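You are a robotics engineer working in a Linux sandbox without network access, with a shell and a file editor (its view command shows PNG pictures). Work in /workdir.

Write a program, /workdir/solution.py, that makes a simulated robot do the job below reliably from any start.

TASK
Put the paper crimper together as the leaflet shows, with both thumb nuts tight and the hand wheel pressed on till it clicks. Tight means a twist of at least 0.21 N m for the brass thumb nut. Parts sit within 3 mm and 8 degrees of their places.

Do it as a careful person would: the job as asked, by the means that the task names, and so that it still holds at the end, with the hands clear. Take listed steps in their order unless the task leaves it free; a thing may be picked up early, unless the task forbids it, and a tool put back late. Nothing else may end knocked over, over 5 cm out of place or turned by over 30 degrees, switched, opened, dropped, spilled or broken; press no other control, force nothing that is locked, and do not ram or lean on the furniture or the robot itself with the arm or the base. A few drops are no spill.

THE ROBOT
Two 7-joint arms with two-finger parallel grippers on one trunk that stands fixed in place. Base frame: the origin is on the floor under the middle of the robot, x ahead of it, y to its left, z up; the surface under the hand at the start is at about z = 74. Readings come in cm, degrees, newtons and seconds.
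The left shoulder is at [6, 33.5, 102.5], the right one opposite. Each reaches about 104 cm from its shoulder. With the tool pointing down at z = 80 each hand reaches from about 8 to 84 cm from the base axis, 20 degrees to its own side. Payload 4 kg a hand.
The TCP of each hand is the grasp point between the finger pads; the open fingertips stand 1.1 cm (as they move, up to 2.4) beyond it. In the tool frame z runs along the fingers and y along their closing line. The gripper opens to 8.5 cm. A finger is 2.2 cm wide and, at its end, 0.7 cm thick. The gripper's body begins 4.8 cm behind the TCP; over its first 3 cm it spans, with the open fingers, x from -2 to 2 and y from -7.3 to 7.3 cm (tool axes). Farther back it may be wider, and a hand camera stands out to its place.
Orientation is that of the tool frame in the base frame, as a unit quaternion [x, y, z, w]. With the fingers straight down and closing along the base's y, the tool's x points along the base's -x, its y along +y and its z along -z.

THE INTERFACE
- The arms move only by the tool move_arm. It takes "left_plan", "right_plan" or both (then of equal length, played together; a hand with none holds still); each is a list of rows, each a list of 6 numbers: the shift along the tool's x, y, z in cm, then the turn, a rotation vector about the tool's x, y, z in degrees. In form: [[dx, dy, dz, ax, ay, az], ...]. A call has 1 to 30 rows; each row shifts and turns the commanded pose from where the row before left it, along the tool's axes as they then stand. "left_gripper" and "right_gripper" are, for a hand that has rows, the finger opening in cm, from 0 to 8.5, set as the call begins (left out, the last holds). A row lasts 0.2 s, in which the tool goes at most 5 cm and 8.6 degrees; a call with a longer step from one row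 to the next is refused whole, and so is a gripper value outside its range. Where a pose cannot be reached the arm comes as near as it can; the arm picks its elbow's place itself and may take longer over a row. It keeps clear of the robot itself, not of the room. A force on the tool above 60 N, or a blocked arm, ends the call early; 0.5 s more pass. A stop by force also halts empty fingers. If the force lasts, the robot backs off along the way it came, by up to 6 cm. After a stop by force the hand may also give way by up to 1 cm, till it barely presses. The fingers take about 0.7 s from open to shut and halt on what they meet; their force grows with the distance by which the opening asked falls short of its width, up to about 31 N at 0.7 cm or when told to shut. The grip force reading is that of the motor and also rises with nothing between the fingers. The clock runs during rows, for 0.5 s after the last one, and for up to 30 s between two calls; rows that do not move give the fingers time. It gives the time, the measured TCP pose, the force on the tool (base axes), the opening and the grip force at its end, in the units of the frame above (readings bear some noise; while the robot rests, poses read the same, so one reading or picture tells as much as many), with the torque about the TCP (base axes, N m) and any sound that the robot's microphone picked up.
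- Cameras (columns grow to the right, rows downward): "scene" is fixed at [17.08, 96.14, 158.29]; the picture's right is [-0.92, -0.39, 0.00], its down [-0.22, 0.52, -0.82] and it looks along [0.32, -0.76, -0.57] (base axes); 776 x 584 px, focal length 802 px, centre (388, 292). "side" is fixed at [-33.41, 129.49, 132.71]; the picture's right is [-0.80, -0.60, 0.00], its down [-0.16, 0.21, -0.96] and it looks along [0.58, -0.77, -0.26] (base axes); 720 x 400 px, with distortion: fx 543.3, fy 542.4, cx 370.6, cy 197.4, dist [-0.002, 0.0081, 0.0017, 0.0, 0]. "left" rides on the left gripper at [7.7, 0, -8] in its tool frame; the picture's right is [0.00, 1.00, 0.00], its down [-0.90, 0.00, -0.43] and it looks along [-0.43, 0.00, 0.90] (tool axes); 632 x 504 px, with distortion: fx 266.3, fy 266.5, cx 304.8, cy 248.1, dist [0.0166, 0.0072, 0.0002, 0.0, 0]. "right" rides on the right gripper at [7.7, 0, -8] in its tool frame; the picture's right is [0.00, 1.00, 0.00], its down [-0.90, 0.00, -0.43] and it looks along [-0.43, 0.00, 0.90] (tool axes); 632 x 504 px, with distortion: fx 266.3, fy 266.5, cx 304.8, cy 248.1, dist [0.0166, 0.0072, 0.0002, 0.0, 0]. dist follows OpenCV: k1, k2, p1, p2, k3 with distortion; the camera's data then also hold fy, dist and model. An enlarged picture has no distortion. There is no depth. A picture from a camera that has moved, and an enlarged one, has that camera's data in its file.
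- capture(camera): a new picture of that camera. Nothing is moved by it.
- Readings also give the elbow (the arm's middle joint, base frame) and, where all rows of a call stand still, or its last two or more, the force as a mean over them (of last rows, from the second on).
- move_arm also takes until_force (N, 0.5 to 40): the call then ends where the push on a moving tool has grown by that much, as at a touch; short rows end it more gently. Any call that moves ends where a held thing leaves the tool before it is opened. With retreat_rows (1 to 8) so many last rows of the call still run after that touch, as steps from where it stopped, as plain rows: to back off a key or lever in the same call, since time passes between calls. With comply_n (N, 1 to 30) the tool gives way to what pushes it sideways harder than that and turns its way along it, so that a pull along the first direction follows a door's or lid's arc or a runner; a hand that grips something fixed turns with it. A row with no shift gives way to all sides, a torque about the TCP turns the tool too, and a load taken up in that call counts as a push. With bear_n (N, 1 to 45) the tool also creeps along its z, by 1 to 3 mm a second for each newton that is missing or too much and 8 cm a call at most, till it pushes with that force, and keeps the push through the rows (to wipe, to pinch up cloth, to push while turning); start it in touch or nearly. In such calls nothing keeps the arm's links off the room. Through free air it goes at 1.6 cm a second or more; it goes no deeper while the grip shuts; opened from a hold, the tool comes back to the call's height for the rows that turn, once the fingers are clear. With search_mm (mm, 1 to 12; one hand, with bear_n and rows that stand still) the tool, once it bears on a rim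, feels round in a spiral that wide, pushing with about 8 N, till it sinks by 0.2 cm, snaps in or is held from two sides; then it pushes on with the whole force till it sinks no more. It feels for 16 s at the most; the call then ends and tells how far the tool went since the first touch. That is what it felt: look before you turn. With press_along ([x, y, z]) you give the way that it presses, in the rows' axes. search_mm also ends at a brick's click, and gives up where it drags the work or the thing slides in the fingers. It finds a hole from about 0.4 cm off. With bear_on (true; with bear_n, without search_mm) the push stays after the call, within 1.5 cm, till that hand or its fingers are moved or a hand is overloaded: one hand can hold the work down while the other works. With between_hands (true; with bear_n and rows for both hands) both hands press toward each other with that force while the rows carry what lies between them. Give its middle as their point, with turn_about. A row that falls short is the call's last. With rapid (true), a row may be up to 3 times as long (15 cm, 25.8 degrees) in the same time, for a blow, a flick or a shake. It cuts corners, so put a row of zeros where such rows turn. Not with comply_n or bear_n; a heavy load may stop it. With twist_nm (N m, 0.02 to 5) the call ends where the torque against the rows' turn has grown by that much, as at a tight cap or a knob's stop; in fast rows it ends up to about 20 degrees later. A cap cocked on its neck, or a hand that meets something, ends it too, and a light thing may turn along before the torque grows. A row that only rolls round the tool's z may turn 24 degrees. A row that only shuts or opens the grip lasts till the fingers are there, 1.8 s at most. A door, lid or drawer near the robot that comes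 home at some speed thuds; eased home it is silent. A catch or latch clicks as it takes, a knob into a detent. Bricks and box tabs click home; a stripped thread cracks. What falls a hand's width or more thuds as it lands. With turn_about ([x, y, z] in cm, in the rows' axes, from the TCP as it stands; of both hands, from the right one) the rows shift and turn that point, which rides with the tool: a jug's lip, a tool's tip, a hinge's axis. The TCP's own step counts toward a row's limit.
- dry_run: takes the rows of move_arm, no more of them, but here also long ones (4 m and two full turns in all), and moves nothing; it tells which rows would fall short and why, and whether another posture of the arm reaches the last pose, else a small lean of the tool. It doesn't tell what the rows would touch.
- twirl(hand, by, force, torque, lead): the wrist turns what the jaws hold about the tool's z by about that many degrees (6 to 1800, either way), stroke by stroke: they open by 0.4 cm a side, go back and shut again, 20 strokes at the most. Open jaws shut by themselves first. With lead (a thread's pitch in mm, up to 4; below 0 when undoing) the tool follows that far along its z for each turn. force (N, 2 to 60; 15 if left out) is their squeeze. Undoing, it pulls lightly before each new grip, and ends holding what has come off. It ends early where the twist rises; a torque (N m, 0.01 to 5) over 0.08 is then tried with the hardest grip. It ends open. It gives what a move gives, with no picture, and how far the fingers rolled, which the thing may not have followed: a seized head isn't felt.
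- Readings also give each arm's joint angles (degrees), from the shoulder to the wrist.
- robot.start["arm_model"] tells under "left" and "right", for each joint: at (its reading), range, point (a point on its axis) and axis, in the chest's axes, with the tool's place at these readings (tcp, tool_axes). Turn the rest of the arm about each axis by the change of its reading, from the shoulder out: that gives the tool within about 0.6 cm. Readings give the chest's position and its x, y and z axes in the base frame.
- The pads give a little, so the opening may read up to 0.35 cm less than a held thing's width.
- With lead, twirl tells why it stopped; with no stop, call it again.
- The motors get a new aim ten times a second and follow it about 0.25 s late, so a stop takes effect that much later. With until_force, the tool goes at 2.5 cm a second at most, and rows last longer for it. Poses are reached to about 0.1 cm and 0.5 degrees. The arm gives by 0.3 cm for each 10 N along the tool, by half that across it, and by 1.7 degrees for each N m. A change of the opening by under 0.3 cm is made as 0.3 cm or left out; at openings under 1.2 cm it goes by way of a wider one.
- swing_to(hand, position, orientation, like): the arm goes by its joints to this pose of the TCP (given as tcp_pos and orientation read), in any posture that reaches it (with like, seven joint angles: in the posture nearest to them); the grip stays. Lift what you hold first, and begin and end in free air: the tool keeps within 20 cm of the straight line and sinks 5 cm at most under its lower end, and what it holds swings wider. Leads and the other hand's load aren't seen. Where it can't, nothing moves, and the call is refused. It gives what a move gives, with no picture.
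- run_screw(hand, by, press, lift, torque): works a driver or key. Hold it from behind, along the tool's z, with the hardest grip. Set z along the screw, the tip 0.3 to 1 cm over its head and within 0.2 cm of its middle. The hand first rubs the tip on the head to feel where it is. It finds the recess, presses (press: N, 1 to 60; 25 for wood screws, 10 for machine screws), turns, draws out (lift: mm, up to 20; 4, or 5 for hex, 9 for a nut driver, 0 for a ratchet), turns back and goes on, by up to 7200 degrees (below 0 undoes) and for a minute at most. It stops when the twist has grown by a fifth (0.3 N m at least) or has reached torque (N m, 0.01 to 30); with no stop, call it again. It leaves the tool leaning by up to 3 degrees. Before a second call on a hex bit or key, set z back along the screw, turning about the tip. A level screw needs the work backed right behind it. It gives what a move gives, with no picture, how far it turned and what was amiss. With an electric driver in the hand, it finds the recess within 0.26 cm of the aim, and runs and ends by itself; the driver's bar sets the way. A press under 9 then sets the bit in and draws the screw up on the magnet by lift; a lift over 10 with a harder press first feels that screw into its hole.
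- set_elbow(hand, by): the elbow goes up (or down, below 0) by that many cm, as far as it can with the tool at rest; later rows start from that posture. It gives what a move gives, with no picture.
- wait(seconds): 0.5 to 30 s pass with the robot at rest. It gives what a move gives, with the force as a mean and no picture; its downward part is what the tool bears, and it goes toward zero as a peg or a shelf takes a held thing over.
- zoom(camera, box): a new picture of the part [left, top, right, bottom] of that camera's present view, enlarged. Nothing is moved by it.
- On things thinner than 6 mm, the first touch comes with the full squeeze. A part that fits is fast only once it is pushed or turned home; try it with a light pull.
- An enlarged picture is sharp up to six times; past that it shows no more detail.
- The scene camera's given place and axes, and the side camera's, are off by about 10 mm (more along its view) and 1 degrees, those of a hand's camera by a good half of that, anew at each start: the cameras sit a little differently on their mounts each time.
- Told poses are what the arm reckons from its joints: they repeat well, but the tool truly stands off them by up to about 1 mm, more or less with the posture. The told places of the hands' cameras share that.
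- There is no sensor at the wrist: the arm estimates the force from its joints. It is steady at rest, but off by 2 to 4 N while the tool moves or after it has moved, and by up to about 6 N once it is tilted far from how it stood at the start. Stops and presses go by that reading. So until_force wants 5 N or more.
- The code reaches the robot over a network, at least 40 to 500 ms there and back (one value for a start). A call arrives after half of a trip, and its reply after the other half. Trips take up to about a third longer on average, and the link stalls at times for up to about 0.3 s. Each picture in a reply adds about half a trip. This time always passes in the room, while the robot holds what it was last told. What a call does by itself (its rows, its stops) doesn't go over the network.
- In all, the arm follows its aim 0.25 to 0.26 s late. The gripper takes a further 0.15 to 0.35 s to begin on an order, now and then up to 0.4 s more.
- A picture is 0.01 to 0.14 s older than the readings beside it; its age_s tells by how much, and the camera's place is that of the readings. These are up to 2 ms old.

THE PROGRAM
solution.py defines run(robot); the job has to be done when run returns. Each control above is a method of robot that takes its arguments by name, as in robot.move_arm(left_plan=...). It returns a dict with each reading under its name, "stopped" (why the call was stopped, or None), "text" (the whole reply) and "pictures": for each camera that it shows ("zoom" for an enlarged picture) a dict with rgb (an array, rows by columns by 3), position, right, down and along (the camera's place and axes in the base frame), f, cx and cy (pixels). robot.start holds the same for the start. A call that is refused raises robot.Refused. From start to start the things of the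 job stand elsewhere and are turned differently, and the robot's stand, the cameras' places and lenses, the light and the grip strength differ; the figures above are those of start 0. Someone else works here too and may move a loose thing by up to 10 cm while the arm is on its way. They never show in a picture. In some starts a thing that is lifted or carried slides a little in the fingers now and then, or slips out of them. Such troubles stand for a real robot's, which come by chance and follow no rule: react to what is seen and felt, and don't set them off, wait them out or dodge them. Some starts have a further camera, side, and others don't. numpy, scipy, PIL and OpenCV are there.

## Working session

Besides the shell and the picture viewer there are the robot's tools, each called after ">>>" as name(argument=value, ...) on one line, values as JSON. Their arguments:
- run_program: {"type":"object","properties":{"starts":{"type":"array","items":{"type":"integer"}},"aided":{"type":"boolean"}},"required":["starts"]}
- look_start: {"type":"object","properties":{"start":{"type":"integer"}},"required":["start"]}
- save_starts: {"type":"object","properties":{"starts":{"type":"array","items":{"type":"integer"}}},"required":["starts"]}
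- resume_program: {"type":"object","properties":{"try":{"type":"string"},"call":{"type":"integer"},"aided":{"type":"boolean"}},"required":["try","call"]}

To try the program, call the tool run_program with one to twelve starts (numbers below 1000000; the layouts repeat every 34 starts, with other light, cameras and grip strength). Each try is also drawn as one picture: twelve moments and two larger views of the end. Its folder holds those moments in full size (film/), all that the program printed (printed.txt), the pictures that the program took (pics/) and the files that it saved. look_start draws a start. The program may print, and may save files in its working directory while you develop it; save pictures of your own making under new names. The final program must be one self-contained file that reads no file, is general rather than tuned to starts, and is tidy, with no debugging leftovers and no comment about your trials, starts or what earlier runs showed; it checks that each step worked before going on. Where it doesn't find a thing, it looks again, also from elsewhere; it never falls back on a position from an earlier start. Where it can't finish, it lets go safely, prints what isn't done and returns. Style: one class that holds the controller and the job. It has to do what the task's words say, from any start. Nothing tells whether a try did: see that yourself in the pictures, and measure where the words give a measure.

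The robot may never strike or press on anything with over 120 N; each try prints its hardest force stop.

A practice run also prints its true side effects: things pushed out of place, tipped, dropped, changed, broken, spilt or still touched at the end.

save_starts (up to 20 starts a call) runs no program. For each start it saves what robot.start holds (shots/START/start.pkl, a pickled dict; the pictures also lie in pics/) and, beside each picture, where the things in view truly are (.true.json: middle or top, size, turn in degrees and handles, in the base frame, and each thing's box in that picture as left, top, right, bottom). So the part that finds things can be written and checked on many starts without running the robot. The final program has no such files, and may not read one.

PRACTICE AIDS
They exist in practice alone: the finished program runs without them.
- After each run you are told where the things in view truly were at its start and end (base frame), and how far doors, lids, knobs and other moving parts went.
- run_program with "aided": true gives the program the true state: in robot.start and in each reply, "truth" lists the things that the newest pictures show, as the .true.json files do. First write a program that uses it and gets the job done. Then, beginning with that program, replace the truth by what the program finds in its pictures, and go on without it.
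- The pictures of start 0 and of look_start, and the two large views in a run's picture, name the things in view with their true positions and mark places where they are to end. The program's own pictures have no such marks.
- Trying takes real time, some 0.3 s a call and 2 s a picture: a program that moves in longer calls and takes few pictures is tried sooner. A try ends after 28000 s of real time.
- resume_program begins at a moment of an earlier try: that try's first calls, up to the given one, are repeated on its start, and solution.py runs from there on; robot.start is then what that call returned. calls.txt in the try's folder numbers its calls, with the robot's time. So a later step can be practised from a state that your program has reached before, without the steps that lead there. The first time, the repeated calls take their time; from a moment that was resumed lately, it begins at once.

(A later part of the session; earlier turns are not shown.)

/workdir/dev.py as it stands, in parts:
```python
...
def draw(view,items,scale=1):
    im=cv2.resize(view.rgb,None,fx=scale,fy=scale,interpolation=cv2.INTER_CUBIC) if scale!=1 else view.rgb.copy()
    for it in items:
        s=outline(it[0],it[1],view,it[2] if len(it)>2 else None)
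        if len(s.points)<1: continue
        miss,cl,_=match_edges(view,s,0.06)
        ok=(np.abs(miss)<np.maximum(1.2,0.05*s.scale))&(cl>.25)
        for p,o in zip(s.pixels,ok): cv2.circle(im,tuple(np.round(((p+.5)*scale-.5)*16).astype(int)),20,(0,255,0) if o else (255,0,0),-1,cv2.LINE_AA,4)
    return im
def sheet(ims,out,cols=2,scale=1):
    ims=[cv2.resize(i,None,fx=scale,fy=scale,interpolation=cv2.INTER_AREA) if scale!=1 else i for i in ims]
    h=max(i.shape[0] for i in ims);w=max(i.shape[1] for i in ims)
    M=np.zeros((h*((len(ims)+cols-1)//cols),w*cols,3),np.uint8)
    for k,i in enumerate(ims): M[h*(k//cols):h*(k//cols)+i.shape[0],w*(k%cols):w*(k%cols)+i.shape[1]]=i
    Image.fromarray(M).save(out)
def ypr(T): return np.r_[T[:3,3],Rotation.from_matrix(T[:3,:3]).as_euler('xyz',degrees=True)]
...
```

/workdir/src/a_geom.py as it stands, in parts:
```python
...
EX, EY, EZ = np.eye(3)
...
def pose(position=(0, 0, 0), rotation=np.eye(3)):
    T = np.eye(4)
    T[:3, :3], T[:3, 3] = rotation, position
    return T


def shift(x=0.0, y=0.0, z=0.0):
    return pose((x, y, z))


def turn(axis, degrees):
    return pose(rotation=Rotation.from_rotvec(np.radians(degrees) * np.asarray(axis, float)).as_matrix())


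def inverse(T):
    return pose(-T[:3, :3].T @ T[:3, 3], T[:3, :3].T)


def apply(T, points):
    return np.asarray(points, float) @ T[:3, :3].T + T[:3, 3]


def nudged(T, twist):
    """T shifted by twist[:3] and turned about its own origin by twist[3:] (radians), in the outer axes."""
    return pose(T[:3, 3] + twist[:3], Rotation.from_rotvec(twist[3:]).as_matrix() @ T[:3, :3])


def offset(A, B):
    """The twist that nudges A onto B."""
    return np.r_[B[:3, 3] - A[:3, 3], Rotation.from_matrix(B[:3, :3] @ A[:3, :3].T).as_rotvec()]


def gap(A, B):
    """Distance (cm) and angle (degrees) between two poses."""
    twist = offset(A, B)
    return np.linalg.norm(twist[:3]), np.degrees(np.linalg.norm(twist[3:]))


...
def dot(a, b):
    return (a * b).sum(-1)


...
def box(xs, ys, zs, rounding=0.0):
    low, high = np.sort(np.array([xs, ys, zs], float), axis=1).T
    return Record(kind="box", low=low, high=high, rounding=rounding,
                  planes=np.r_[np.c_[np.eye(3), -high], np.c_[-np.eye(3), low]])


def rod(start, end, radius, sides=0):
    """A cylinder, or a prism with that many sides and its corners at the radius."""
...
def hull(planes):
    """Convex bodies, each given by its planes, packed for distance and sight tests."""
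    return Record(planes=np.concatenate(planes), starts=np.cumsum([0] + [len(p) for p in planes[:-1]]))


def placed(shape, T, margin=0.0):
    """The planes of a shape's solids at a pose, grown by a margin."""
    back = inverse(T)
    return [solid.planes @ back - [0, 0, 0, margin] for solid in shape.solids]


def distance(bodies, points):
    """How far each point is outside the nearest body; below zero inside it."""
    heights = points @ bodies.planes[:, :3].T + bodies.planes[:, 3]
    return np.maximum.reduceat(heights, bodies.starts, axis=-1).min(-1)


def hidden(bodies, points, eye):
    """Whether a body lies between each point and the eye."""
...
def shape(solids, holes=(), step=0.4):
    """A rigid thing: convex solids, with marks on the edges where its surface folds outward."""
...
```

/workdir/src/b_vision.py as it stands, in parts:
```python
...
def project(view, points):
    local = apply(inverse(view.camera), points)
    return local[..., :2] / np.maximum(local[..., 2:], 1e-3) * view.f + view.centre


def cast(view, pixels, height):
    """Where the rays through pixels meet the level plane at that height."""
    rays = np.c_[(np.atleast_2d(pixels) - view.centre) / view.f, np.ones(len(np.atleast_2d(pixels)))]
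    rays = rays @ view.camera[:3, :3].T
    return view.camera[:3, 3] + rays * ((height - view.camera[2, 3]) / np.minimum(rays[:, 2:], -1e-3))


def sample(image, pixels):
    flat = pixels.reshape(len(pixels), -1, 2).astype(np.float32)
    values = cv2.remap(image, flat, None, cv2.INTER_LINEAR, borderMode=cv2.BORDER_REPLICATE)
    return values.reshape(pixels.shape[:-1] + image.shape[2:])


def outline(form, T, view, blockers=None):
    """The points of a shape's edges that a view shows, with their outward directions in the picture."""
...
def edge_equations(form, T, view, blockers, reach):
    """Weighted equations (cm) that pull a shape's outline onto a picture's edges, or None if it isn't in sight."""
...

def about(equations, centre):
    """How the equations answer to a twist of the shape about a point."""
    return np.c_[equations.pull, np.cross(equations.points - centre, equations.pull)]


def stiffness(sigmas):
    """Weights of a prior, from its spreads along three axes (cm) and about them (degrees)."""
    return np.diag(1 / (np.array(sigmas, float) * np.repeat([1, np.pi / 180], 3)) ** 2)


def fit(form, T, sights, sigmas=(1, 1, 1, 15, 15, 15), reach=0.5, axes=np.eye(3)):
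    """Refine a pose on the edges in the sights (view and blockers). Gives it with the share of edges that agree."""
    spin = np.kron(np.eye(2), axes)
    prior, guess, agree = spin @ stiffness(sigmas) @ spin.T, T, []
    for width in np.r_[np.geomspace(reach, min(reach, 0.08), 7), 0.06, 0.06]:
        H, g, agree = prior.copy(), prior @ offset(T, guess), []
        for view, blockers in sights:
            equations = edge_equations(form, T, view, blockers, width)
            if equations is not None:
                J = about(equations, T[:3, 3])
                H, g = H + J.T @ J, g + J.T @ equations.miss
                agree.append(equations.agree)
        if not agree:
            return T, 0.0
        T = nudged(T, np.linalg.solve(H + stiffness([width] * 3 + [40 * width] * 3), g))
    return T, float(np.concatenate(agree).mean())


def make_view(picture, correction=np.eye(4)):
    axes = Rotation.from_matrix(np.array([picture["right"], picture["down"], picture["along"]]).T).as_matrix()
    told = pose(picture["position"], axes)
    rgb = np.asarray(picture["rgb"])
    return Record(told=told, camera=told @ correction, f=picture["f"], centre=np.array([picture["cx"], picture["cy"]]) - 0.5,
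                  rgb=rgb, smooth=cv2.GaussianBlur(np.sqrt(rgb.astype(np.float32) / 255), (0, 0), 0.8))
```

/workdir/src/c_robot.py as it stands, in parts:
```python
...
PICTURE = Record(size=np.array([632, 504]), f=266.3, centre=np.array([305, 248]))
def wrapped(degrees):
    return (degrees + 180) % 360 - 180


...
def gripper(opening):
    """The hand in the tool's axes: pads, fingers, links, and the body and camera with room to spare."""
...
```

View /workdir/v/a.png

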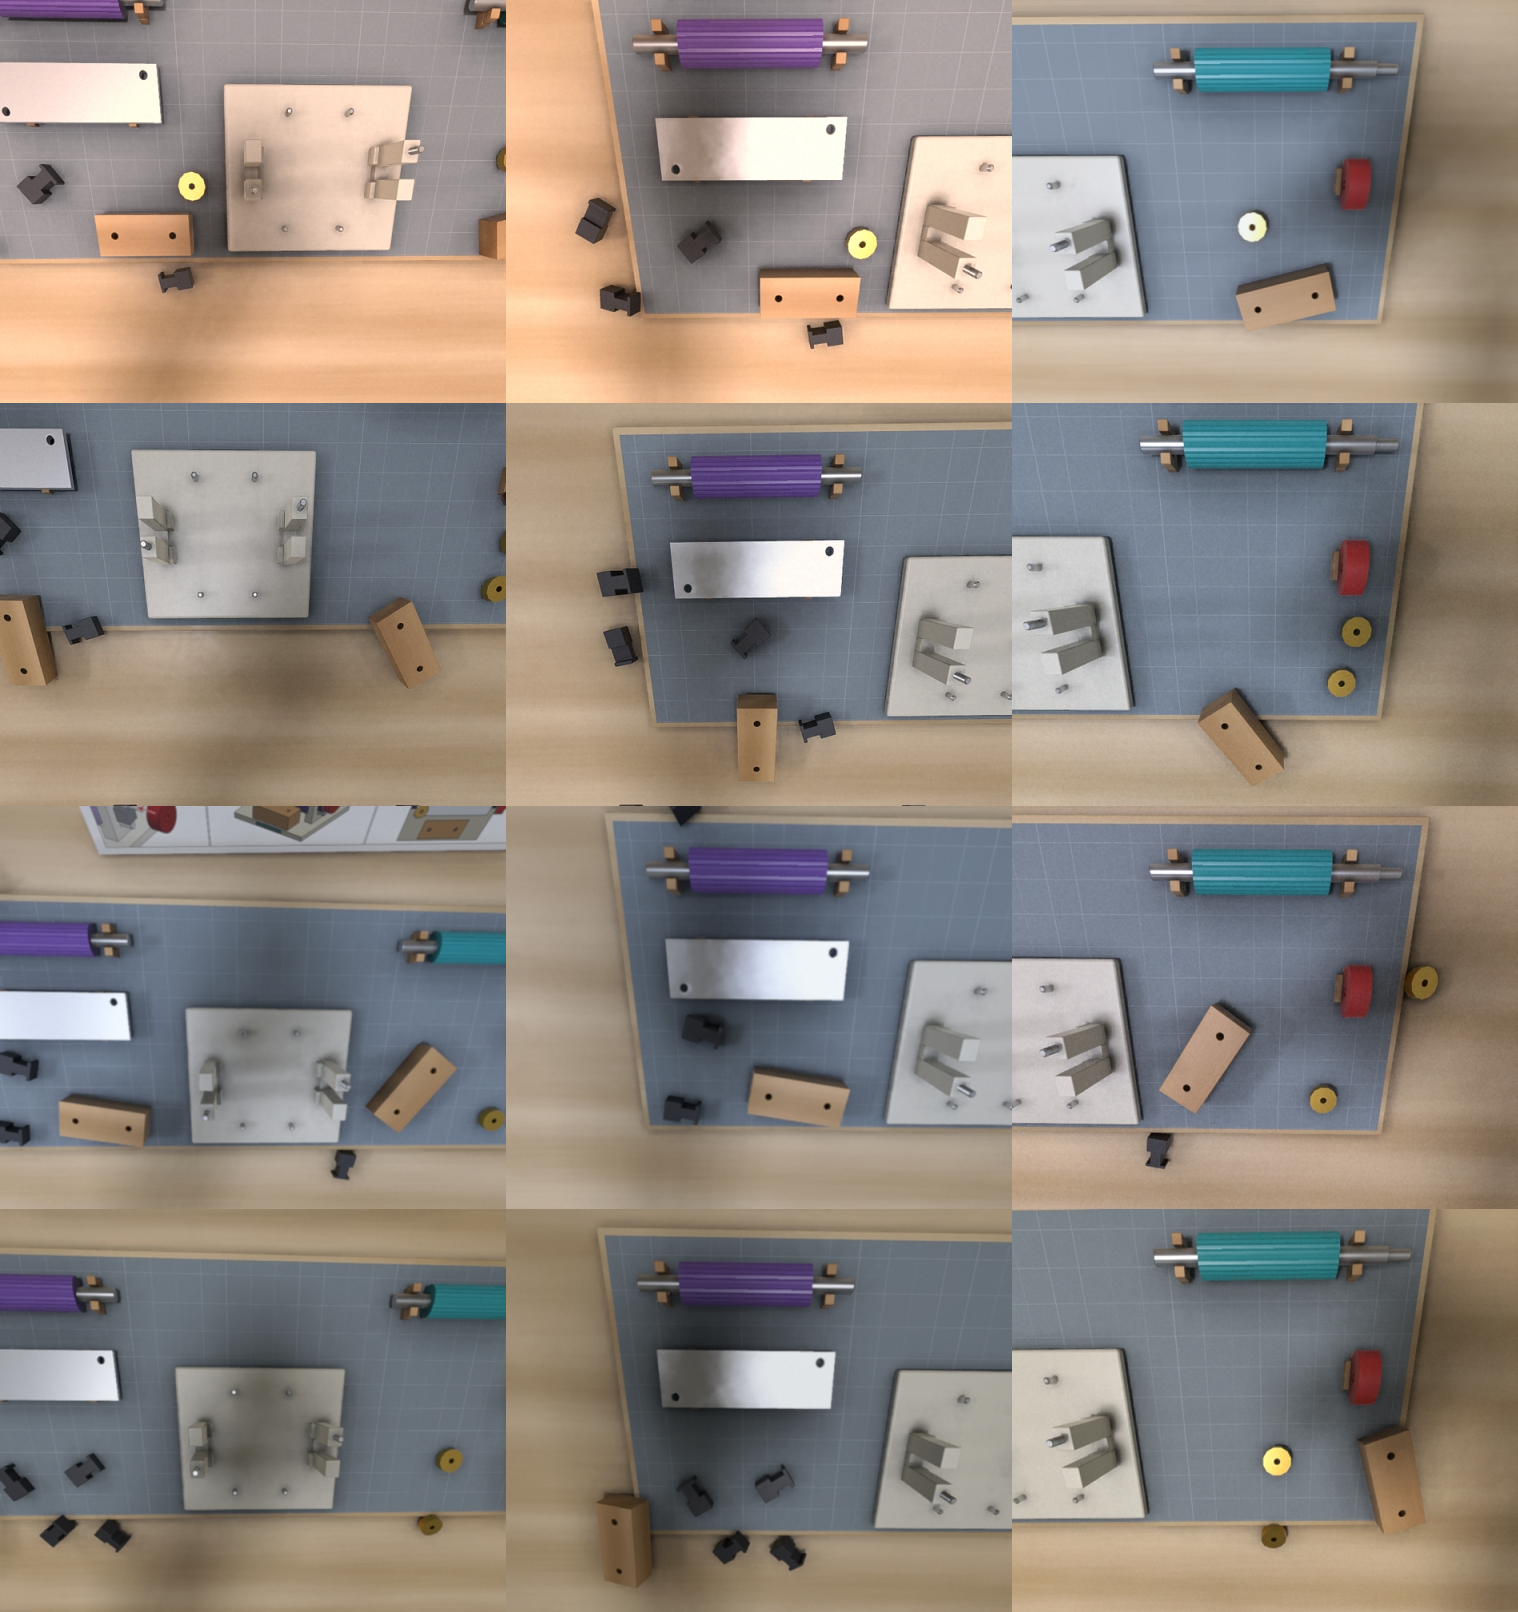

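```bash
cd /workdir && cat > src/d_parts.py <<'E'


# ---------------------------------------------------------------- the crimper (x ahead, y along the rollers)

TABLE, BOARD = 74.0, 0.9
SIDES = (1, -1)


def frame_shape():
    solids = [box((-8, 8), (-9.3, 9.3), (0, 1), 0.08)]
    for side in SIDES:
        solids += [rod((-1.52 * side, 6.7 * side, 8.8), (-1.52 * side, 6.7 * side, 10.8), 0.3),
                   box((-0.7, 0.7), (6 * side, 7.4 * side), (0, 2.55))]
        for face in SIDES:
            solids += [box((0.64 * face, 2.39 * face), (6 * side, 7.4 * side), (0, 8.88), 0.09),
                       box((0.8 * face, 2.3 * face), (5.5 * side, 6 * side), (0, 3.1)),
                       rod((5.5 * face, 3 * side, 0), (5.5 * face, 3 * side, 2.4), 0.3)]
    return shape(solids)


def board_shape():
    """The board round the frame, with the holders of bridge, rollers and wheel."""
    solids = [box((-9.5, 18.5), (-36, 36), (-BOARD, 0))]
    for side in SIDES:
        solids += [box((4.3, 9.7), 23.5 + side * np.array([4.55, 5.45]), (0, 1)),
                   box((3.9, 7.1), -30.9 + side * np.array([1.0, 1.5]), (0, 1.5))]
        for middle in (23.5, -22.5):
            ys = middle + side * np.array([6.4, 7.2])
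            solids += [box(14.3 + face * np.array([0.65, 1.45]), ys, (0, 2.5)) for face in SIDES]
    return shape(solids)


def roller_shape(stub):
    solids = [rod((0, -5.4, 0), (0, 5.4, 0), 1.5), rod((0, -9.4 if stub else -9, 0), (0, 9, 0), 0.6)]
    return shape(solids + [rod((0, -11.2, 0), (0, -9, 0), 0.39)] * stub)


FORMS = dict(
    frame=frame_shape(), board=board_shape(), purple=roller_shape(False), teal=roller_shape(True),
    wood=shape([box((-2.1, 2.1), (-4.8, 4.8), (-1.7, 1.7))],
               [((0, 3 * side, 1.7 * face), face * EZ, 0.36) for side in SIDES for face in SIDES]),
    bearing=shape([box((-half, half), ys, (-0.95, 0.95), 0.05)
                   for half, ys in ((1.1, (0.075, 1.85)), (0.59, (-1.5, 0.1)), (1.1, (-1.85, -1.47)))], step=0.2),
    bridge=shape([box((-2.4, 2.4), (-8, 8), (-0.4, 0.4))],
                 [((-1.52 * side, 6.7 * side, 0.4 * face), face * EZ, 0.38) for side in SIDES for face in SIDES]),
    nut=shape([rod((0, 0, -0.75), (0, 0, 0.75), 1.4, 12)], [((0, 0, 0.75 * face), face * EZ, 0.33) for face in SIDES], 0.2),
    wheel=shape([rod((0, -0.9, 0), (0, 0.9, 0), 2.2)], [((0, 0.9 * face, 0), face * EY, 0.425) for face in SIDES], 0.25))
E
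cat > t9.py <<'E'
from dev import *
import time
def solve(obs,C,F):
    def res(x):
        c,f=nudged(C,x[:6]),nudged(F,x[6:])
        r=[offset(told@c@rel,f)/[.06,.06,.06,.003,.003,.003] for told,rel in obs]
        r.append(offset(np.eye(4),c)/[.5,.5,1,.015,.015,.015]); r.append([(f[2,3]-74.9)/.15,f[0,2]/.002,f[1,2]/.002])
        return np.concatenate(r)
    s=least_squares(res,np.zeros(12),loss='soft_l1',f_scale=2)
    return nudged(C,s.x[:6]),nudged(F,s.x[6:]),s.fun
out={}
for s in (0,1,2,3,4,5,8,12,14,15,17,18):
    log=pickle.load(open(f'runs/008_start{s}/log.pkl','rb')); truth=log[0][1]
    F0=shift(*(np.array([o for o in truth if "frame" in o["name"]][0]["centre"])-[0,0,5.5]))
    for hand in('left','right'):
        C,F,obs,qs=np.eye(4),F0,[],[]
        for name,h,tool,p in log[1:]:
            if h!=hand or name=='half': continue
            v=make_view(p,C); best=None
            for dz in((-1.5,0,1.5) if not obs else (0,)):
              for dx,dy in(((0,0),(1,1),(1,-1),(-1,1),(-1,-1))):
                T=shift(dx,dy,dz)@F
                for reach in(1.5,.4): T,q=fit(FORMS['frame'],T,[(v,None)],(2,2,2,1,1,2),reach)
                if best is None or q>best[0]: best=q,T
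                if q>.85: break
            q,T=best; qs.append(round(q,2)); obs.append((v.told,inverse(v.camera)@T)); C,F,r=solve(obs,C,F)
        out[s,hand]=C,F
        print(s,hand[0],qs,'C',np.round(ypr(C),2),'F',np.round(ypr(inverse(F0)@F),2),'res',np.round(np.abs(r[:24].reshape(4,6)).max(0),1))
pickle.dump(out,open('cal008.pkl','wb'))
E
time python3 t9.py
```

```text
0 l [0.89, 0.88, 0.87, 0.86] C [ 0.05 -0.1   1.71 -0.2   0.   -0.01] F [ 0.03 -0.07  0.06 -0.04 -0.    0.21] res [0.2 0.4 0.8 0.5 0.5 0.3]
0 r [0.82, 0.81, 0.86, 0.84] C [-0.39 -0.28  0.04  0.21 -0.23  0.01] F [ 0.02 -0.06  0.07 -0.04  0.03  0.04] res [0.4 0.4 1.3 1.  0.5 0.3]
1 l [0.85, 0.86, 0.86, 0.84] C [ 0.54  0.08 -0.45  0.27  0.07 -0.07] F [ 0.09 -0.14  0.03 -0.09 -0.14  0.07] res [0.3 0.4 1.4 1.6 0.8 0.2]
1 r [0.82, 0.83, 0.84, 0.88] C [-0.43 -0.58 -0.53 -0.24 -0.1   0.13] F [ 0.12 -0.06  0.02  0.02 -0.08 -0.21] res [0.5 0.4 0.5 0.7 0.9 0.3]
2 l [0.85, 0.85, 0.85, 0.82] C [-0.19  0.32  0.69 -0.08  0.23 -0.29] F [-0.04  0.11  0.04 -0.07 -0.02 -0.01] res [0.4 0.3 0.5 0.9 0.3 0.3]
2 r [0.88, 0.85, 0.88, 0.88] C [-0.36 -0.22  0.2  -0.13  0.51 -0.38] F [-0.06  0.12  0.09 -0.03  0.03 -0.31] res [0.6 1.  1.5 0.3 0.3 0.2]
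3 l [0.85, 0.8, 0.85, 0.82] C [ 0.06 -0.18 -0.22  0.92  0.01 -0.49] F [-0.06  0.22  0.04  0.09  0.   -0.12] res [0.3 0.4 1.  1.  0.4 0.5]
3 r [0.89, 0.82, 0.85, 0.87] C [0.28 0.46 0.17 0.65 0.09 0.47] F [-0.06  0.13  0.06 -0.03  0.01  0.16] res [0.7 0.9 1.3 0.2 0.7 0.4]
4 l [0.88, 0.86, 0.87, 0.87] C [-0.32  0.12 -0.94  0.45 -0.55 -0.  ] F [ 0.18 -0.07  0.   -0.03 -0.08 -0.02] res [0.5 0.7 1.1 0.9 0.4 0.8]
4 r [0.87, 0.91, 0.87, 0.83] C [ 0.1  -0.06  1.53 -0.58  0.34 -0.12] F [ 0.24 -0.    0.04  0.01 -0.08 -0.18] res [0.2 0.3 1.2 0.4 0.4 0.7]
5 l [0.85, 0.81, 0.85, 0.82] C [-0.32 -0.05  0.42  0.12 -0.31 -0.68] F [ 0.03 -0.12  0.07 -0.02 -0.05  0.03] res [0.5 0.4 0.9 0.5 0.4 0.2]
5 r [0.86, 0.86, 0.89, 0.86] C [ 0.55  0.18 -0.33  0.26 -0.81 -0.65] F [ 0.01 -0.18  0.04 -0.1   0.05  0.11] res [0.4 0.2 1.1 0.8 0.4 0.4]
8 l [0.83, 0.8, 0.85, 0.82] C [-0.04  0.4   1.1   0.53 -0.28 -0.16] F [ 0.03  0.04  0.06 -0.04 -0.01 -0.15] res [0.5 0.2 1.2 0.5 0.6 0.3]
8 r [0.79, 0.78, 0.84, 0.83] C [-0.2  -0.48 -0.83 -0.3   0.25 -0.15] F [ 0.04  0.06  0.07 -0.13 -0.05 -0.11] res [0.5 0.4 0.6 3.4 1.4 0.3]
12 l [0.83, 0.76, 0.82, 0.8] C [-0.59 -0.3   0.58  0.21  0.4  -0.5 ] F [-0.01  0.17  0.08  0.09 -0.04 -0.18] res [0.4 0.5 0.9 1.1 0.5 0.5]
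12 r [0.84, 0.85, 0.87, 0.84] C [ 0.06 -0.55  0.82  0.23 -0.25 -0.71] F [-0.02  0.15  0.12 -0.04 -0.04  0.26] res [0.7 0.5 1.  0.8 0.5 0.5]
14 l [0.81, 0.81, 0.84, 0.8] C [ 0.08 -0.11  0.65  0.58 -0.47  0.28] F [ 0.05 -0.15  0.02 -0.06 -0.04  0.08] res [0.4 0.5 0.4 0.7 0.6 0.5]
14 r [0.87, 0.91, 0.86, 0.85] C [-0.18  0.06  0.68  0.23  0.06 -0.08] F [ 0.07 -0.05  0.05  0.    0.01 -0.15] res [0.5 0.5 1.1 0.6 0.4 0.3]
15 l [0.88, 0.84, 0.87, 0.85] C [0.88 0.18 0.31 0.69 0.14 0.2 ] F [-0.02  0.01  0.07 -0.03 -0.03  0.13] res [0.7 0.5 1.  0.7 0.4 0.3]
15 r [0.88, 0.86, 0.87, 0.89] C [ 0.42 -0.52 -0.68  0.03 -0.29 -0.21] F [-0.01 -0.06  0.07 -0.05 -0.01 -0.12] res [0.6 1.1 1.5 0.5 0.3 0.1]
17 l [0.81, 0.83, 0.85, 0.83] C [-0.46 -0.07  0.93  0.16 -0.01 -0.08] F [ 0.05 -0.05  0.06 -0.07 -0.08  0.58] res [0.3 0.3 0.6 0.6 0.7 0.2]
17 r [0.89, 0.87, 0.88, 0.87] C [-0.24 -0.09 -0.54  0.54 -0.44 -0.22] F [-0.03 -0.05  0.08 -0.1   0.02  0.13] res [0.7 0.7 1.2 0.9 0.4 0.2]
18 l [0.84, 0.79, 0.85, 0.8] C [ 0.14 -0.73 -0.59 -0.09  0.63  0.03] F [-0.14 -0.17  0.09 -0.07 -0.01 -0.23] res [0.7 0.4 1.1 0.6 0.3 0.3]
18 r [0.8, 0.83, 0.85, 0.83] C [-0.91  0.31  1.23 -0.09 -0.21  0.55] F [-0.04 -0.17  0.09 -0.05 -0.02 -0.37] res [0.7 0.4 0.8 1.9 0.9 0.2]
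real	0m40.515s
user	0m40.538s
sys	0m0.151s
```

```bash
cd /workdir && cat > t10.py <<'E'
from dev import *
cal=pickle.load(open('cal008.pkl','rb'))
import collections
S=collections.defaultdict(list)
def feat(rgb):
    c=np.log(cv2.GaussianBlur(rgb.astype(np.float32),(0,0),1.5)+4.); return np.stack([c[...,0]-c[...,1],c[...,2]-c[...,1],c[...,1]],-1)
key={'wooden':'wood','purple':'purple','teal':'teal','bearing':'bearing','bridge':'bridge','nut':'nut','wheel':'wheel'}
for s in (0,1,2,3,4,5,8,12,14,15,17,18):
    log=pickle.load(open(f'runs/008_start{s}/log.pkl','rb')); truth=log[0][1]
    for name,h,tool,p in log[1:]:
        C,F=cal[s,h]; v=make_view(p,C); f=feat(v.rgb)
        def at(P):
            px=project(v,np.array(P,float)); ok=((px>3)&(px<[628,500])).all(1)&~hidden(hull(placed(FORMS['frame'],F,-.1)),np.array(P,float)+[0,0,.2],v.camera[:3,3])
            return sample(f,px[ok]) if ok.any() else np.zeros((0,3))
        G=apply(F,[[x,y,0] for x in np.arange(-8,18,1.) for y in np.arange(-35,35,1.) if abs(y)>11 or x>9.5])
        cs=np.array([o['centre'] for o in truth]); 
        def free(G):
            ok=np.ones(len(G),bool)
            for o in truth:
                if 'board' in o['name']: continue
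                d=G[:,:2]-o['centre'][:2]
                if any(k in o['name'] for k in('roller','bridge')): ok&=(abs(d[:,0])>4)|(abs(d[:,1])>12)
                else: ok&=np.linalg.norm(d,axis=1)>max(o['size'])/2+2
            return G[ok]
        m=at(free(G)); ref=np.median(m,0)
        S['mat'].append(m[::10]-ref)
        S['table'].append(at(free(apply(F,[[x,y,-.9] for x in np.arange(-20,-11,1.) for y in np.arange(-45,45,1.)])))[::10]-ref)
        S['frame'].append(at(apply(F,[[x,y,1] for x in(-7,-4,-2,0,2,4,7) for y in(-4.5,-1.5,1.5,4.5)]))-ref)
        S['ref'].append([ref])
        for o in truth:
            k=[v_ for k_,v_ in key.items() if k_ in o['name']]
            if not k: continue
            k=k[0]; c=np.array(o['centre'])
            off={'wood':[[0,0,1.5],[1,0,1.5],[0,1,1.5],[-1,0,1.5],[0,-1,1.5]],'bearing':[[0,0,.5]],'nut':[[.85,0,.7],[-.85,0,.7],[0,.85,.7],[0,-.85,.7]],'wheel':[[0,0,2],[1,0,1.8],[-1,0,1.8]]}.get(k,[[x,y,.4] for x in(-.8,0,.8) for y in(-4,0,4)])
            S[k].append(at(c+off)-ref)
import matplotlib; matplotlib.use('Agg'); import matplotlib.pyplot as plt
fig,ax=plt.subplots(2,2,figsize=(15,12)); ax=ax.ravel()
for k,a in S.items():
    a=np.concatenate(a); print(f'{k:9s}',len(a),'med',np.median(a,0),'p2',np.percentile(a,2,axis=0),'p98',np.percentile(a,98,axis=0))
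    if k=='ref': continue
    a=a[::max(1,len(a)//500)]
    for x,(i,j) in zip(ax,((0,1),(0,2),(1,2),(0,1))): x.plot(a[:,i],a[:,j],'.',ms=3,label=k)
ax[3].set_xlim(-.1,.4); ax[3].set_ylim(-.5,.1); ax[0].legend(markerscale=4); plt.tight_layout(); plt.savefig('v/a.png',dpi=80)
E
python3 t10.py
```

```text
Traceback (most recent call last):
  File "/workdir/t10.py", line 36, in <module>
    import matplotlib; matplotlib.use('Agg'); import matplotlib.pyplot as plt
    ^^^^^^^^^^^^^^^^^
ModuleNotFoundError: No module named 'matplotlib'
```

```bash
cd /workdir && python3 - <<'E'
s=open('t10.py').read()
s=s[:s.index('import matplotlib')]+'''
cols={'mat':(60,100,200),'table':(200,170,100),'frame':(120,120,120),'wood':(230,90,0),'bearing':(0,0,0),'nut':(170,170,0),'wheel':(255,0,0),'purple':(150,0,200),'teal':(0,170,170),'bridge':(0,200,0)}
im=np.full((1100,1400,3),255,np.uint8)
panels=[((0,1),(-1.6,1.4),(-1.2,1.2),(0,0)),((0,1),(-.1,.45),(-.55,.1),(700,0)),((0,2),(-.1,.45),(-1.6,1.2),(0,550)),((1,2),(-1.1,.15),(-1.6,1.2),(700,550))]
for (i,j),xr,yr,o in panels:
    cv2.rectangle(im,o,(o[0]+699,o[1]+549),(0,0,0))
    for t in np.linspace(0,1,6)[:-1]:
        cv2.putText(im,f'{xr[0]+t*(xr[1]-xr[0]):.2f}',(o[0]+int(t*700),o[1]+545),0,.4,(0,0,0)); cv2.putText(im,f'{yr[1]-t*(yr[1]-yr[0]):.2f}',(o[0],o[1]+int(t*550)+10),0,.4,(0,0,0))
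for k,a in S.items():
    a=np.concatenate(a); print(f'{k:9s}',len(a),'med',np.median(a,0),'p2',np.percentile(a,2,axis=0),'p98',np.percentile(a,98,axis=0))
    if k=='ref': continue
    a=a[::max(1,len(a)//700)]
    for (i,j),xr,yr,o in panels:
        for p in a:
            x=(p[i]-xr[0])/(xr[1]-xr[0]); y=(yr[1]-p[j])/(yr[1]-yr[0])
            if 0<x<1 and 0<y<1: cv2.circle(im,(o[0]+int(x*700),o[1]+int(y*550)),1,cols[k],-1)
Image.fromarray(im).save('v/a.png')
'''
open('t10.py','w').write(s)
E
python3 t10.py
```

```text
mat       3877 med [-0. -0.  0.] p2 [-0.01  -0.027 -0.423] p98 [0.012 0.01  0.182]
table     3649 med [ 0.202 -0.266  0.221] p2 [ 0.167 -0.321 -0.249] p98 [ 0.234 -0.213  0.458]
frame     3082 med [ 0.093 -0.111  0.363] p2 [ 0.032 -0.166 -0.22 ] p98 [ 0.114 -0.07   0.654]
ref       120 med [-0.061  0.062  4.867] p2 [-0.112 -0.031  4.63 ] p98 [0.113 0.14  5.129]
wood      435 med [ 0.289 -0.384  0.072] p2 [ 0.254 -0.433 -0.309] p98 [ 0.33  -0.289  0.335]
purple    189 med [ 0.361  0.552 -0.54 ] p2 [ 0.299  0.463 -0.804] p98 [ 0.39   0.595 -0.314]
teal      211 med [-0.847 -0.007 -0.008] p2 [-0.899 -0.018 -0.111] p98 [-0.674  0.002  0.164]
bearing   147 med [ 0.068 -0.    -0.639] p2 [ 0.056 -0.029 -1.143] p98 [ 0.087  0.014 -0.301]
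bridge    348 med [ 0.068 -0.047  0.455] p2 [-0.053 -0.113 -0.178] p98 [ 0.098 -0.012  0.798]
nut       358 med [ 0.266 -0.831 -0.044] p2 [ 0.003 -0.906 -0.408] p98 [ 0.3   -0.162  0.625]
wheel     57 med [ 1.108 -0.067 -1.015] p2 [ 0.992 -0.1   -1.224] p98 [ 1.225 -0.04  -0.684]
```

View /workdir/v/a.png

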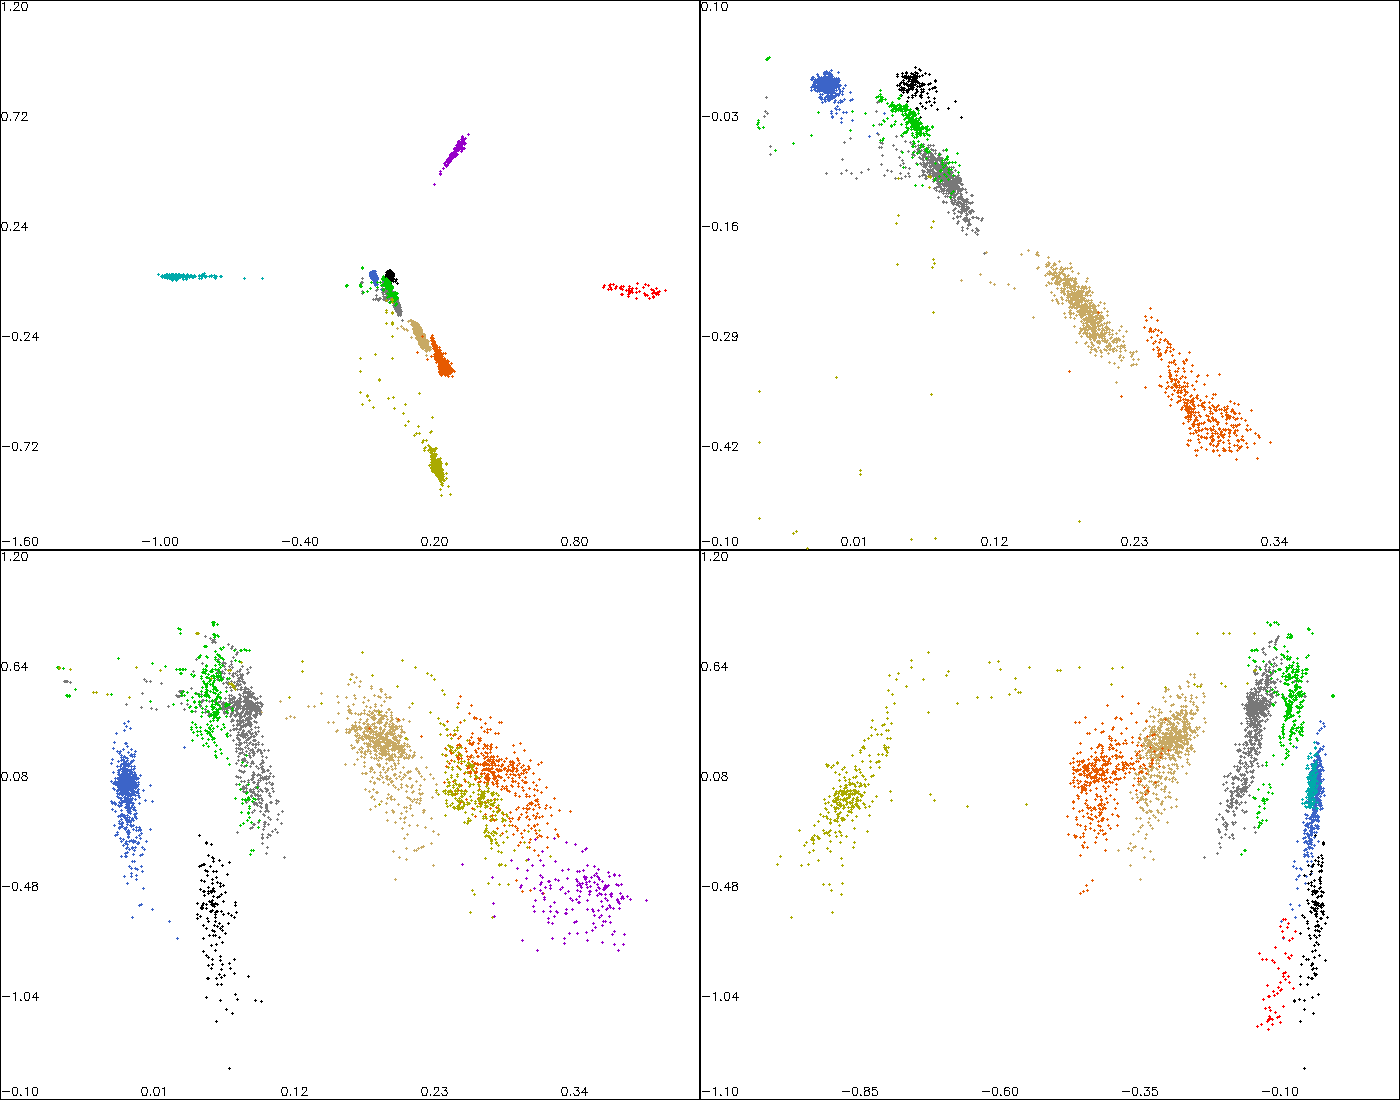

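```bash
cd /workdir && python3 - <<'E'
s=open('src/b_vision.py').read()
i=s.index('def fit(form')
s=s[:i]+'''def fit(form, T, view, blockers=None, sigmas=(1, 1, 1, 15, 15, 15), reach=0.5, axes=np.eye(3)):
    """Refine a pose on a picture's edges. Gives it with the share of its edges that the picture bears out."""
    spin = np.kron(np.eye(2), axes)
    prior, guess = spin @ stiffness(sigmas) @ spin.T, T
    for width in np.r_[np.geomspace(reach, min(reach, 0.08), 7), 0.06, 0.06]:
        equations = edge_equations(form, T, view, blockers, width)
        if equations is None:
            return T, 0.0
        J = np.c_[equations.pull, np.cross(equations.points - T[:3, 3], equations.pull)]
        damping = stiffness([width] * 3 + [40 * width] * 3)
        T = nudged(T, np.linalg.solve(prior + damping + J.T @ J, prior @ offset(T, guess) + J.T @ equations.miss))
    return T, float(equations.agree.mean())


def make_view(picture, correction=np.eye(4)):
    axes = Rotation.from_matrix(np.array([picture["right"], picture["down"], picture["along"]]).T).as_matrix()
    told, rgb = pose(picture["position"], axes), np.asarray(picture["rgb"], np.float32)
    logs = np.log(cv2.GaussianBlur(rgb, (0, 0), 1.5) + 4)
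    return Record(told=told, camera=told @ correction, f=picture["f"], centre=np.array([picture["cx"], picture["cy"]]) - 0.5,
                  rgb=rgb, smooth=cv2.GaussianBlur(np.sqrt(rgb / 255), (0, 0), 0.8),
                  tint=logs[..., [0, 2, 1]] - logs[..., 1:2] * np.float32([1, 1, 0]))
'''
a=s.index('def about('); b=s.index('def stiffness(')
s=s[:a]+s[b:]
open('src/b_vision.py','w').write(s)
E
sed -i 's/im=cv2.resize(view.rgb,None,fx=scale,fy=scale,interpolation=cv2.INTER_CUBIC) if scale!=1 else view.rgb.copy()/im=view.rgb.astype(np.uint8); im=cv2.resize(im,None,fx=scale,fy=scale,interpolation=cv2.INTER_CUBIC) if scale!=1 else im/' dev.py
cat >> src/d_parts.py <<'E'

LYING, ON_SIDE, ON_END = np.eye(4), turn(EY, 90), turn(EX, 90)

# The ways that each part can rest, with the turn about the upright after which each looks the same.
RESTS = dict(
    frame=[(LYING, 180)], purple=[(LYING, 180)], teal=[(LYING, 360)], bridge=[(LYING, 180), (turn(EY, 180), 180)],
    wood=[(LYING, 180), (ON_SIDE, 180), (ON_END, 180)], nut=[(LYING, 30), (ON_END @ turn(EZ, 15), 180)],
    bearing=[(LYING, 360), (ON_SIDE, 360), (ON_END, 180), (inverse(ON_END), 180)], wheel=[(LYING, 180), (ON_END, 1)])

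# Colours as logarithms of red / green, blue / green and green, less those of the mat: mean and spread.
TINTS = dict(
    mat=((0, 0, -0.1), (0.02, 0.025, 0.35)), table=((0.2, -0.265, 0.15), (0.025, 0.045, 0.35)),
    frame=((0.09, -0.11, 0.3), (0.03, 0.04, 0.35)), bridge=((0.065, -0.05, 0.4), (0.03, 0.035, 0.35)),
    wood=((0.3, -0.39, -0.05), (0.04, 0.06, 0.4)), nut=((0.25, -0.78, -0.1), (0.1, 0.16, 0.55)),
    bearing=((0.07, -0.005, -0.9), (0.025, 0.04, 0.45)), wheel=((1.05, -0.07, -1), (0.25, 0.12, 0.5)),
    purple=((0.35, 0.52, -0.55), (0.1, 0.15, 0.5)), teal=((-0.78, 0, -0.1), (0.25, 0.08, 0.5)))
GLINTING = ("nut", "bridge", "frame")
E
cat > src/e_find.py <<'E'


# ---------------------------------------------------------------- finding parts

def mat_tint(view):
    """The tint of the mat, which is the bluest of the large areas in a picture."""
    tints = view.tint[::4, ::4].reshape(-1, 3)
    order = np.argsort(tints[:, 0] - tints[:, 1])
    tint = np.median(tints[order[len(order) // 14:len(order) // 6]], axis=0)
    return np.median(tints[np.abs(tints - tint)[:, :2].max(1) < 0.05], axis=0)


def likeness(kind, view):
    """For each pixel, how likely it is by its colour to show that kind of part."""
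    odds = {name: np.exp(-0.5 * (((view.tint - np.float32(view.mat + mean)) / np.float32(spread)) ** 2).sum(2))
            for name, (mean, spread) in TINTS.items()}
    share = odds[kind] / (sum(odds.values()) + 0.003)
    return np.maximum(share, np.float32(0.6) * (view.rgb[..., :2].min(2) > 235)) if kind in GLINTING else share


def evidence(kind, view, blur):
    """Maps to score outlines on: the products of the picture's gradients at a blur (px), and the part's colour."""
    image = cv2.GaussianBlur(view.smooth, (0, 0), blur)
    gx, gy = (cv2.Sobel(image, cv2.CV_32F, *order, scale=np.hypot(blur, 1.2) / 8) for order in ((1, 0), (0, 1)))
    return Record(edges=np.dstack([dot(gx, gx), dot(gx, gy), dot(gy, gy)]), colour=likeness(kind, view))


def scores(seen, maps, shifts=np.zeros((1, 2))):
    """How well an outline, moved by each of the shifts (px), follows edges and encloses the part's colour."""
    if seen.rim.sum() < 8:
        return np.zeros(len(shifts)), np.zeros(len(shifts))
    pixels = seen.pixels + shifts[:, None]
    xx, xy, yy = np.moveaxis(sample(maps.edges, pixels), -1, 0)
    nx, ny = seen.normals.T
    across = xx * nx * nx + 2 * xy * nx * ny + yy * ny * ny
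    clear = np.sqrt(np.maximum(2 * across - xx - yy, 0))
    edge = np.average(clear / (clear + 0.012), axis=1, weights=np.where(seen.rim, 1, 0.6))
    step = (0.3 * seen.scale[:, None] * seen.normals)[seen.rim]
    colour = sample(maps.colour, pixels[:, seen.rim] - step) - sample(maps.colour, pixels[:, seen.rim] + step)
    return edge, colour.mean(1)


def floor_under(bodies, point):
    """The height of the topmost body at a place."""
    column = np.c_[np.tile(point[:2], (150, 1)), TABLE + np.arange(150) / 10 - 0.05]
    return column[distance(bodies, column) < 0, 2].max(initial=TABLE - 0.05) + 0.05


def set_down(form, T, level, eye):
    """The pose moved along the line of sight until the shape's lowest point is on a level."""
    ray = T[:3, 3] - eye
    return pose(ray * (level - apply(T, form.corners)[:, 2].min()) / ray[2]) @ T


def unrest(form, T, bodies):
    """By how much a pose sinks into the bodies, or lacks their support on some side of its middle."""
    points = apply(T, form.corners)
    gaps, away = distance(bodies, points), (points - T[:3, 3])[:, :2]
    hanging = max(gaps[side > -0.3].min() for side in np.c_[away, -away].T)
    return max(0, -gaps.min() - 0.15) + max(0, hanging - 0.15)


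def stances(kind, place, ground):
    """The attitudes that a part may have at a place: rotation, level of its lowest point, and how odd it is."""
    radius = np.linalg.norm(FORMS[kind].corners, axis=1).max()
    if ground is None:
        slopes = [(np.eye(4), TABLE + BOARD)]
    else:
        slopes = [(np.eye(4), floor_under(ground.bodies, place))]
        local = apply(inverse(ground.board), place)[:2] - (4.5, 0)
        for axis, beyond in enumerate(np.abs(local) - (14, 36)):
            if abs(beyond) < radius + 0.5:
                outward = ground.board[:3, axis] * np.sign(local[axis])
                steepest = np.degrees(np.arctan(1.5 / min(radius, 3)))
                slopes += [(np.eye(4), level) for level in (TABLE, TABLE + BOARD) if abs(level - slopes[0][1]) > 0.3]
                slopes += [(turn(np.cross(EZ, outward), share * steepest), TABLE) for share in (0.35, 0.6, 0.85)]
    for rank, (rest, period) in enumerate(RESTS[kind]):
        for yaw in np.arange(0, period, np.clip(25 / radius, 4, min(12, period / 3 + 4))) - 90:
            for slope, level in slopes if rank < 2 else slopes[:1]:
                yield slope @ turn(EZ, yaw) @ rest, level, 0.01 * rank + 0.01 * (slope[2, 2] < 1)


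def settle(kind, T, level, view, ground, reach=0.4):
    """Fit a part that rests on a level: flat if it nearly is, else with its tilt left free."""
    form, eye = FORMS[kind], view.camera[:3, 3]
    if ground is None:
        return fit(form, T, view, view.blockers, (2, 2, 2, 1, 1, 5), 3 * reach)
    for width in (reach, 0.15):
        up = max(np.r_[T[:3, :3].T, -T[:3, :3].T], key=lambda axis: axis[2])
        flat = up[2] > np.cos(np.radians(3))
        if flat:
            T = nudged(T, np.r_[0, 0, 0, np.cross(up, EZ)])
        sigmas = (0.6, 0.6, 0.04, 0.3, 0.3, 12) if flat else (0.6, 0.6, 0.15, 6, 6, 12)
        T, agreement = fit(form, set_down(form, T, level, eye), view, view.blockers, sigmas, width)
    return T, agreement


def locate(kind, view, place, span, ground, guesses=()):
    """The best pose for a part that the view shows within a span of a place, and its merit (about 1 when sure)."""
    form, eye = FORMS[kind], view.camera[:3, 3]
    scale = view.f / ((place - eye) @ view.camera[:3, 2])
    coarse, fine = evidence(kind, view, 0.12 * scale), evidence(kind, view, max(0.5, 0.025 * scale))
    steps = np.linspace(-span, span, 2 * int(min(span / 0.2, 7)) + 1) * scale
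    shifts, ranked = np.dstack(np.meshgrid(steps, steps)).reshape(-1, 2), []
    for stance, level, oddness in stances(kind, place, ground):
        T = set_down(form, pose(place) @ stance, level, eye)
        seen = outline(form, T, view)
        thinned = slice(None, None, len(seen.rim) // 90 + 1)
        merit = sum(scores(Record(**{name: value[thinned] for name, value in vars(seen).items()}), coarse, shifts))
        T[:3, 3] = cast(view, project(view, T[:3, 3]) + shifts[merit.argmax()], T[2, 3])[0]
        resting = 0 if ground is None else unrest(form, T, ground.bodies)
        ranked.append((merit.max() - oddness - 0.1 * min(resting, 1), T, level, oddness))
    results = []
    for _, T, level, oddness in sorted(ranked, key=lambda entry: -entry[0])[:8]:
        T, agreement = settle(kind, T, level, view, ground)
        results.append((T, agreement, oddness + (0 if ground is None else 0.3 * min(unrest(form, T, ground.bodies), 0.7))))
    for guess in guesses:
        results.append((*fit(form, guess, view, view.blockers, (0.4, 0.4, 0.08, 1.5, 1.5, 4), 0.4), -0.02))
    merits = []
    for T, agreement, oddness in results:
        edge, colour = scores(outline(form, T, view, view.blockers), fine)
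        merits.append(0.4 * agreement + 0.6 * edge[0] + 0.3 * colour[0] - oddness)
    return results[int(np.argmax(merits))][0], max(merits)


def spots(kind, view, known, count):
    """Places where the view shows a patch of a part's colour and size, apart from the known bodies."""
    step, radius = 0.3, np.linalg.norm(FORMS[kind].corners, axis=1).max()
    xs, ys = np.meshgrid(np.arange(18, 100, step), np.arange(-65, 65, step))
    points = np.dstack([xs, ys, np.full_like(xs, TABLE + 2)])
    pixels = project(view, points)
    share = sample(likeness(kind, view), pixels) * ((pixels > 0) & (pixels < PICTURE.size)).all(2)
    share[share > 0.05] *= ~hidden(known, points[share > 0.05], view.camera[:3, 3])
    for _ in range(count):
        near, far = (cv2.GaussianBlur(share, (0, 0), width * radius / step) for width in (0.4, 1.0))
        best = np.unravel_index((near - far).argmax(), near.shape)
        if near[best] - far[best] < 0.1:
            return
        yield points[best]
        share[np.linalg.norm(points - points[best], axis=2) < radius + 0.3] = 0
E
cat > t11.py <<'E'
from dev import *
import time
cal=pickle.load(open('cal008.pkl','rb'))
key={'wood':'wooden','purple':'purple','teal':'teal','bearing':'bearing','bridge':'bridge','nut':'nut','wheel':'wheel'}
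TB=Record(solids=[box((0,200),(-200,200),(60,74))])
ims=[]
for s in map(int,sys.argv[1:]):
    log=pickle.load(open(f'runs/008_start{s}/log.pkl','rb')); truth=log[0][1]; mat={}
    for name,h,tool,p in log[1:]:
        C,F=cal[s,h]; hand=placed(gripper(8.5).seen,tool)
        if name=='over':
            v=make_view(p); v.mat=mat[h]=mat_tint(v); v.blockers=hull(hand); t=time.time()
            r=[locate('frame',v,c,2.5,None) for c in spots('frame',v,v.blockers,2)]
            print(s,h,'frame',[(np.round(gap(T,F),1),round(m,2)) for T,m in r],round(time.time()-t,1))
        if name!='half': continue
        v=make_view(p,C); v.mat=mat[h]; v.blockers=hull(hand+placed(FORMS['frame'],F))
        ground=Record(board=F,bodies=hull(placed(TB,np.eye(4))+placed(FORMS['board'],F)+placed(FORMS['frame'],F))); items=[]; t=time.time(); out=[]
        for kind in key:
            H={'purple':shift(14.3,23.5,1.8),'teal':shift(14.3,-22.5,1.8),'bridge':shift(7,23.5,1.4),'wheel':shift(5.5,-30.9,2.2)}
            for c in spots(kind,v,hull(hand+(placed(FORMS['frame'],F) if kind=='bridge' else [])),{'bearing':7,'nut':5,'wood':3}.get(kind,2)):
                T,m=locate(kind,v,c,1.2 if kind in('bearing','nut','wheel') else 2,ground,[F@H[kind]] if kind in H else [])
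                o=min((o for o in truth if key[kind] in o['name']),key=lambda o:np.linalg.norm(T[:3,3]-o['centre']))
                d=np.linalg.norm(T[:3,3]-o['centre']-(F[:3,3]-[o for o in truth if 'frame' in o['name']][0]['centre']+[0,0,5.5])*[1,1,0])
                tilt=np.degrees(np.arccos(abs(T[2,2]))); yaw=''
                if kind=='bearing' and d<2: yaw=f" y{wrapped(np.degrees(np.arctan2(T[1,1],T[0,1]))-o['yaw']):.0f}"
                out.append(f"{kind[:4]} m{m:.2f} "+(f"d{d:.2f}"+(f" t{tilt:.0f}/{o['tilt']}" if kind in('wood','bearing','nut') and (tilt>2 or o['tilt']) else '')+yaw if d<2.5 else 'FALSE'))
                if m>.4: items.append((FORMS[kind],T,v.blockers))
        print('   ',h[0],round(time.time()-t),'s |',' | '.join(out)); ims.append(draw(v,items))
sheet(ims,'v/a.png',3,.8)
E
python3 t11.py 0 4 18
```

```text
0 left frame [(array([1.7, 0.2]), np.float64(0.95)), (array([23.9,  6.3]), np.float64(0.3))] 1.9
    l 13 s | wood m0.91 d0.13 | purp m1.02 d0.31 | teal m0.42 FALSE | bear m0.99 d0.09 y-0 | bear m0.93 d0.09 t90/90 y-1 | bear m1.04 d0.14 y0 | bear m0.94 d0.11 t18/17 y1 | bear m0.56 FALSE | bear m0.47 FALSE | bear m0.49 FALSE | brid m1.14 d0.07 | brid m1.14 d0.07 | nut m1.11 d0.19 | nut m0.81 FALSE | nut m0.46 FALSE | nut m0.64 FALSE | nut m0.59 FALSE
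0 right frame [(array([0.7, 0.3]), np.float64(0.93))] 1.0
    r 7 s | wood m1.03 d0.09 | wood m0.37 FALSE | wood m0.24 FALSE | teal m0.98 d1.14 | bear m0.57 FALSE | nut m1.12 d0.14 | whee m1.10 d0.04
4 left frame [(array([1.4, 0.6]), np.float64(0.97))] 1.0
    l 12 s | wood m1.11 d0.18 t11/9 | wood m0.35 FALSE | purp m0.97 d0.21 | bear m1.11 d0.14 y-0 | bear m0.86 d0.12 y0 | bear m0.99 d0.11 t90/90 y0 | bear m1.17 d0.13 t24/22 y0 | bear m0.38 FALSE | bear m0.45 FALSE | bear m0.46 FALSE | brid m1.17 d0.19 | nut m0.60 FALSE | nut m0.61 FALSE | nut m0.60 FALSE | nut m0.55 FALSE | nut m0.60 FALSE
4 right frame [(array([1.8, 0.7]), np.float64(0.94))] 1.0
    r 9 s | wood m1.10 d0.28 t8/8 | wood m0.26 FALSE | wood m0.35 FALSE | teal m0.99 d0.99 | bear m0.55 FALSE | bear m0.53 FALSE | bear m0.45 FALSE | bear m0.50 FALSE | nut m1.19 d0.06 | nut m1.14 d0.07 | whee m1.14 d0.10
18 left frame [(array([1.1, 0.6]), np.float64(0.93))] 0.9
    l 13 s | wood m0.94 d0.19 t16/17 | wood m0.37 FALSE | purp m0.98 d0.12 | bear m1.05 d0.14 y-0 | bear m1.06 d0.12 y-0 | bear m0.90 d0.13 t28/29 y-1 | bear m0.94 d0.21 t20/18 y1 | bear m0.42 FALSE | bear m0.42 FALSE | bear m0.43 FALSE | brid m1.15 d0.11 | nut m0.64 FALSE | nut m0.68 FALSE | nut m0.84 FALSE | nut m0.66 FALSE | nut m0.44 FALSE
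18 right frame [(array([1.6, 0.7]), np.float64(0.96))] 0.9
    r 8 s | wood m1.05 d0.14 | wood m0.39 FALSE | wood m0.31 FALSE | teal m0.98 d1.06 | bear m0.52 FALSE | bear m0.46 FALSE | nut m0.97 d0.24 t0/20 | nut m1.17 d0.16 | whee m1.09 d0.11
```

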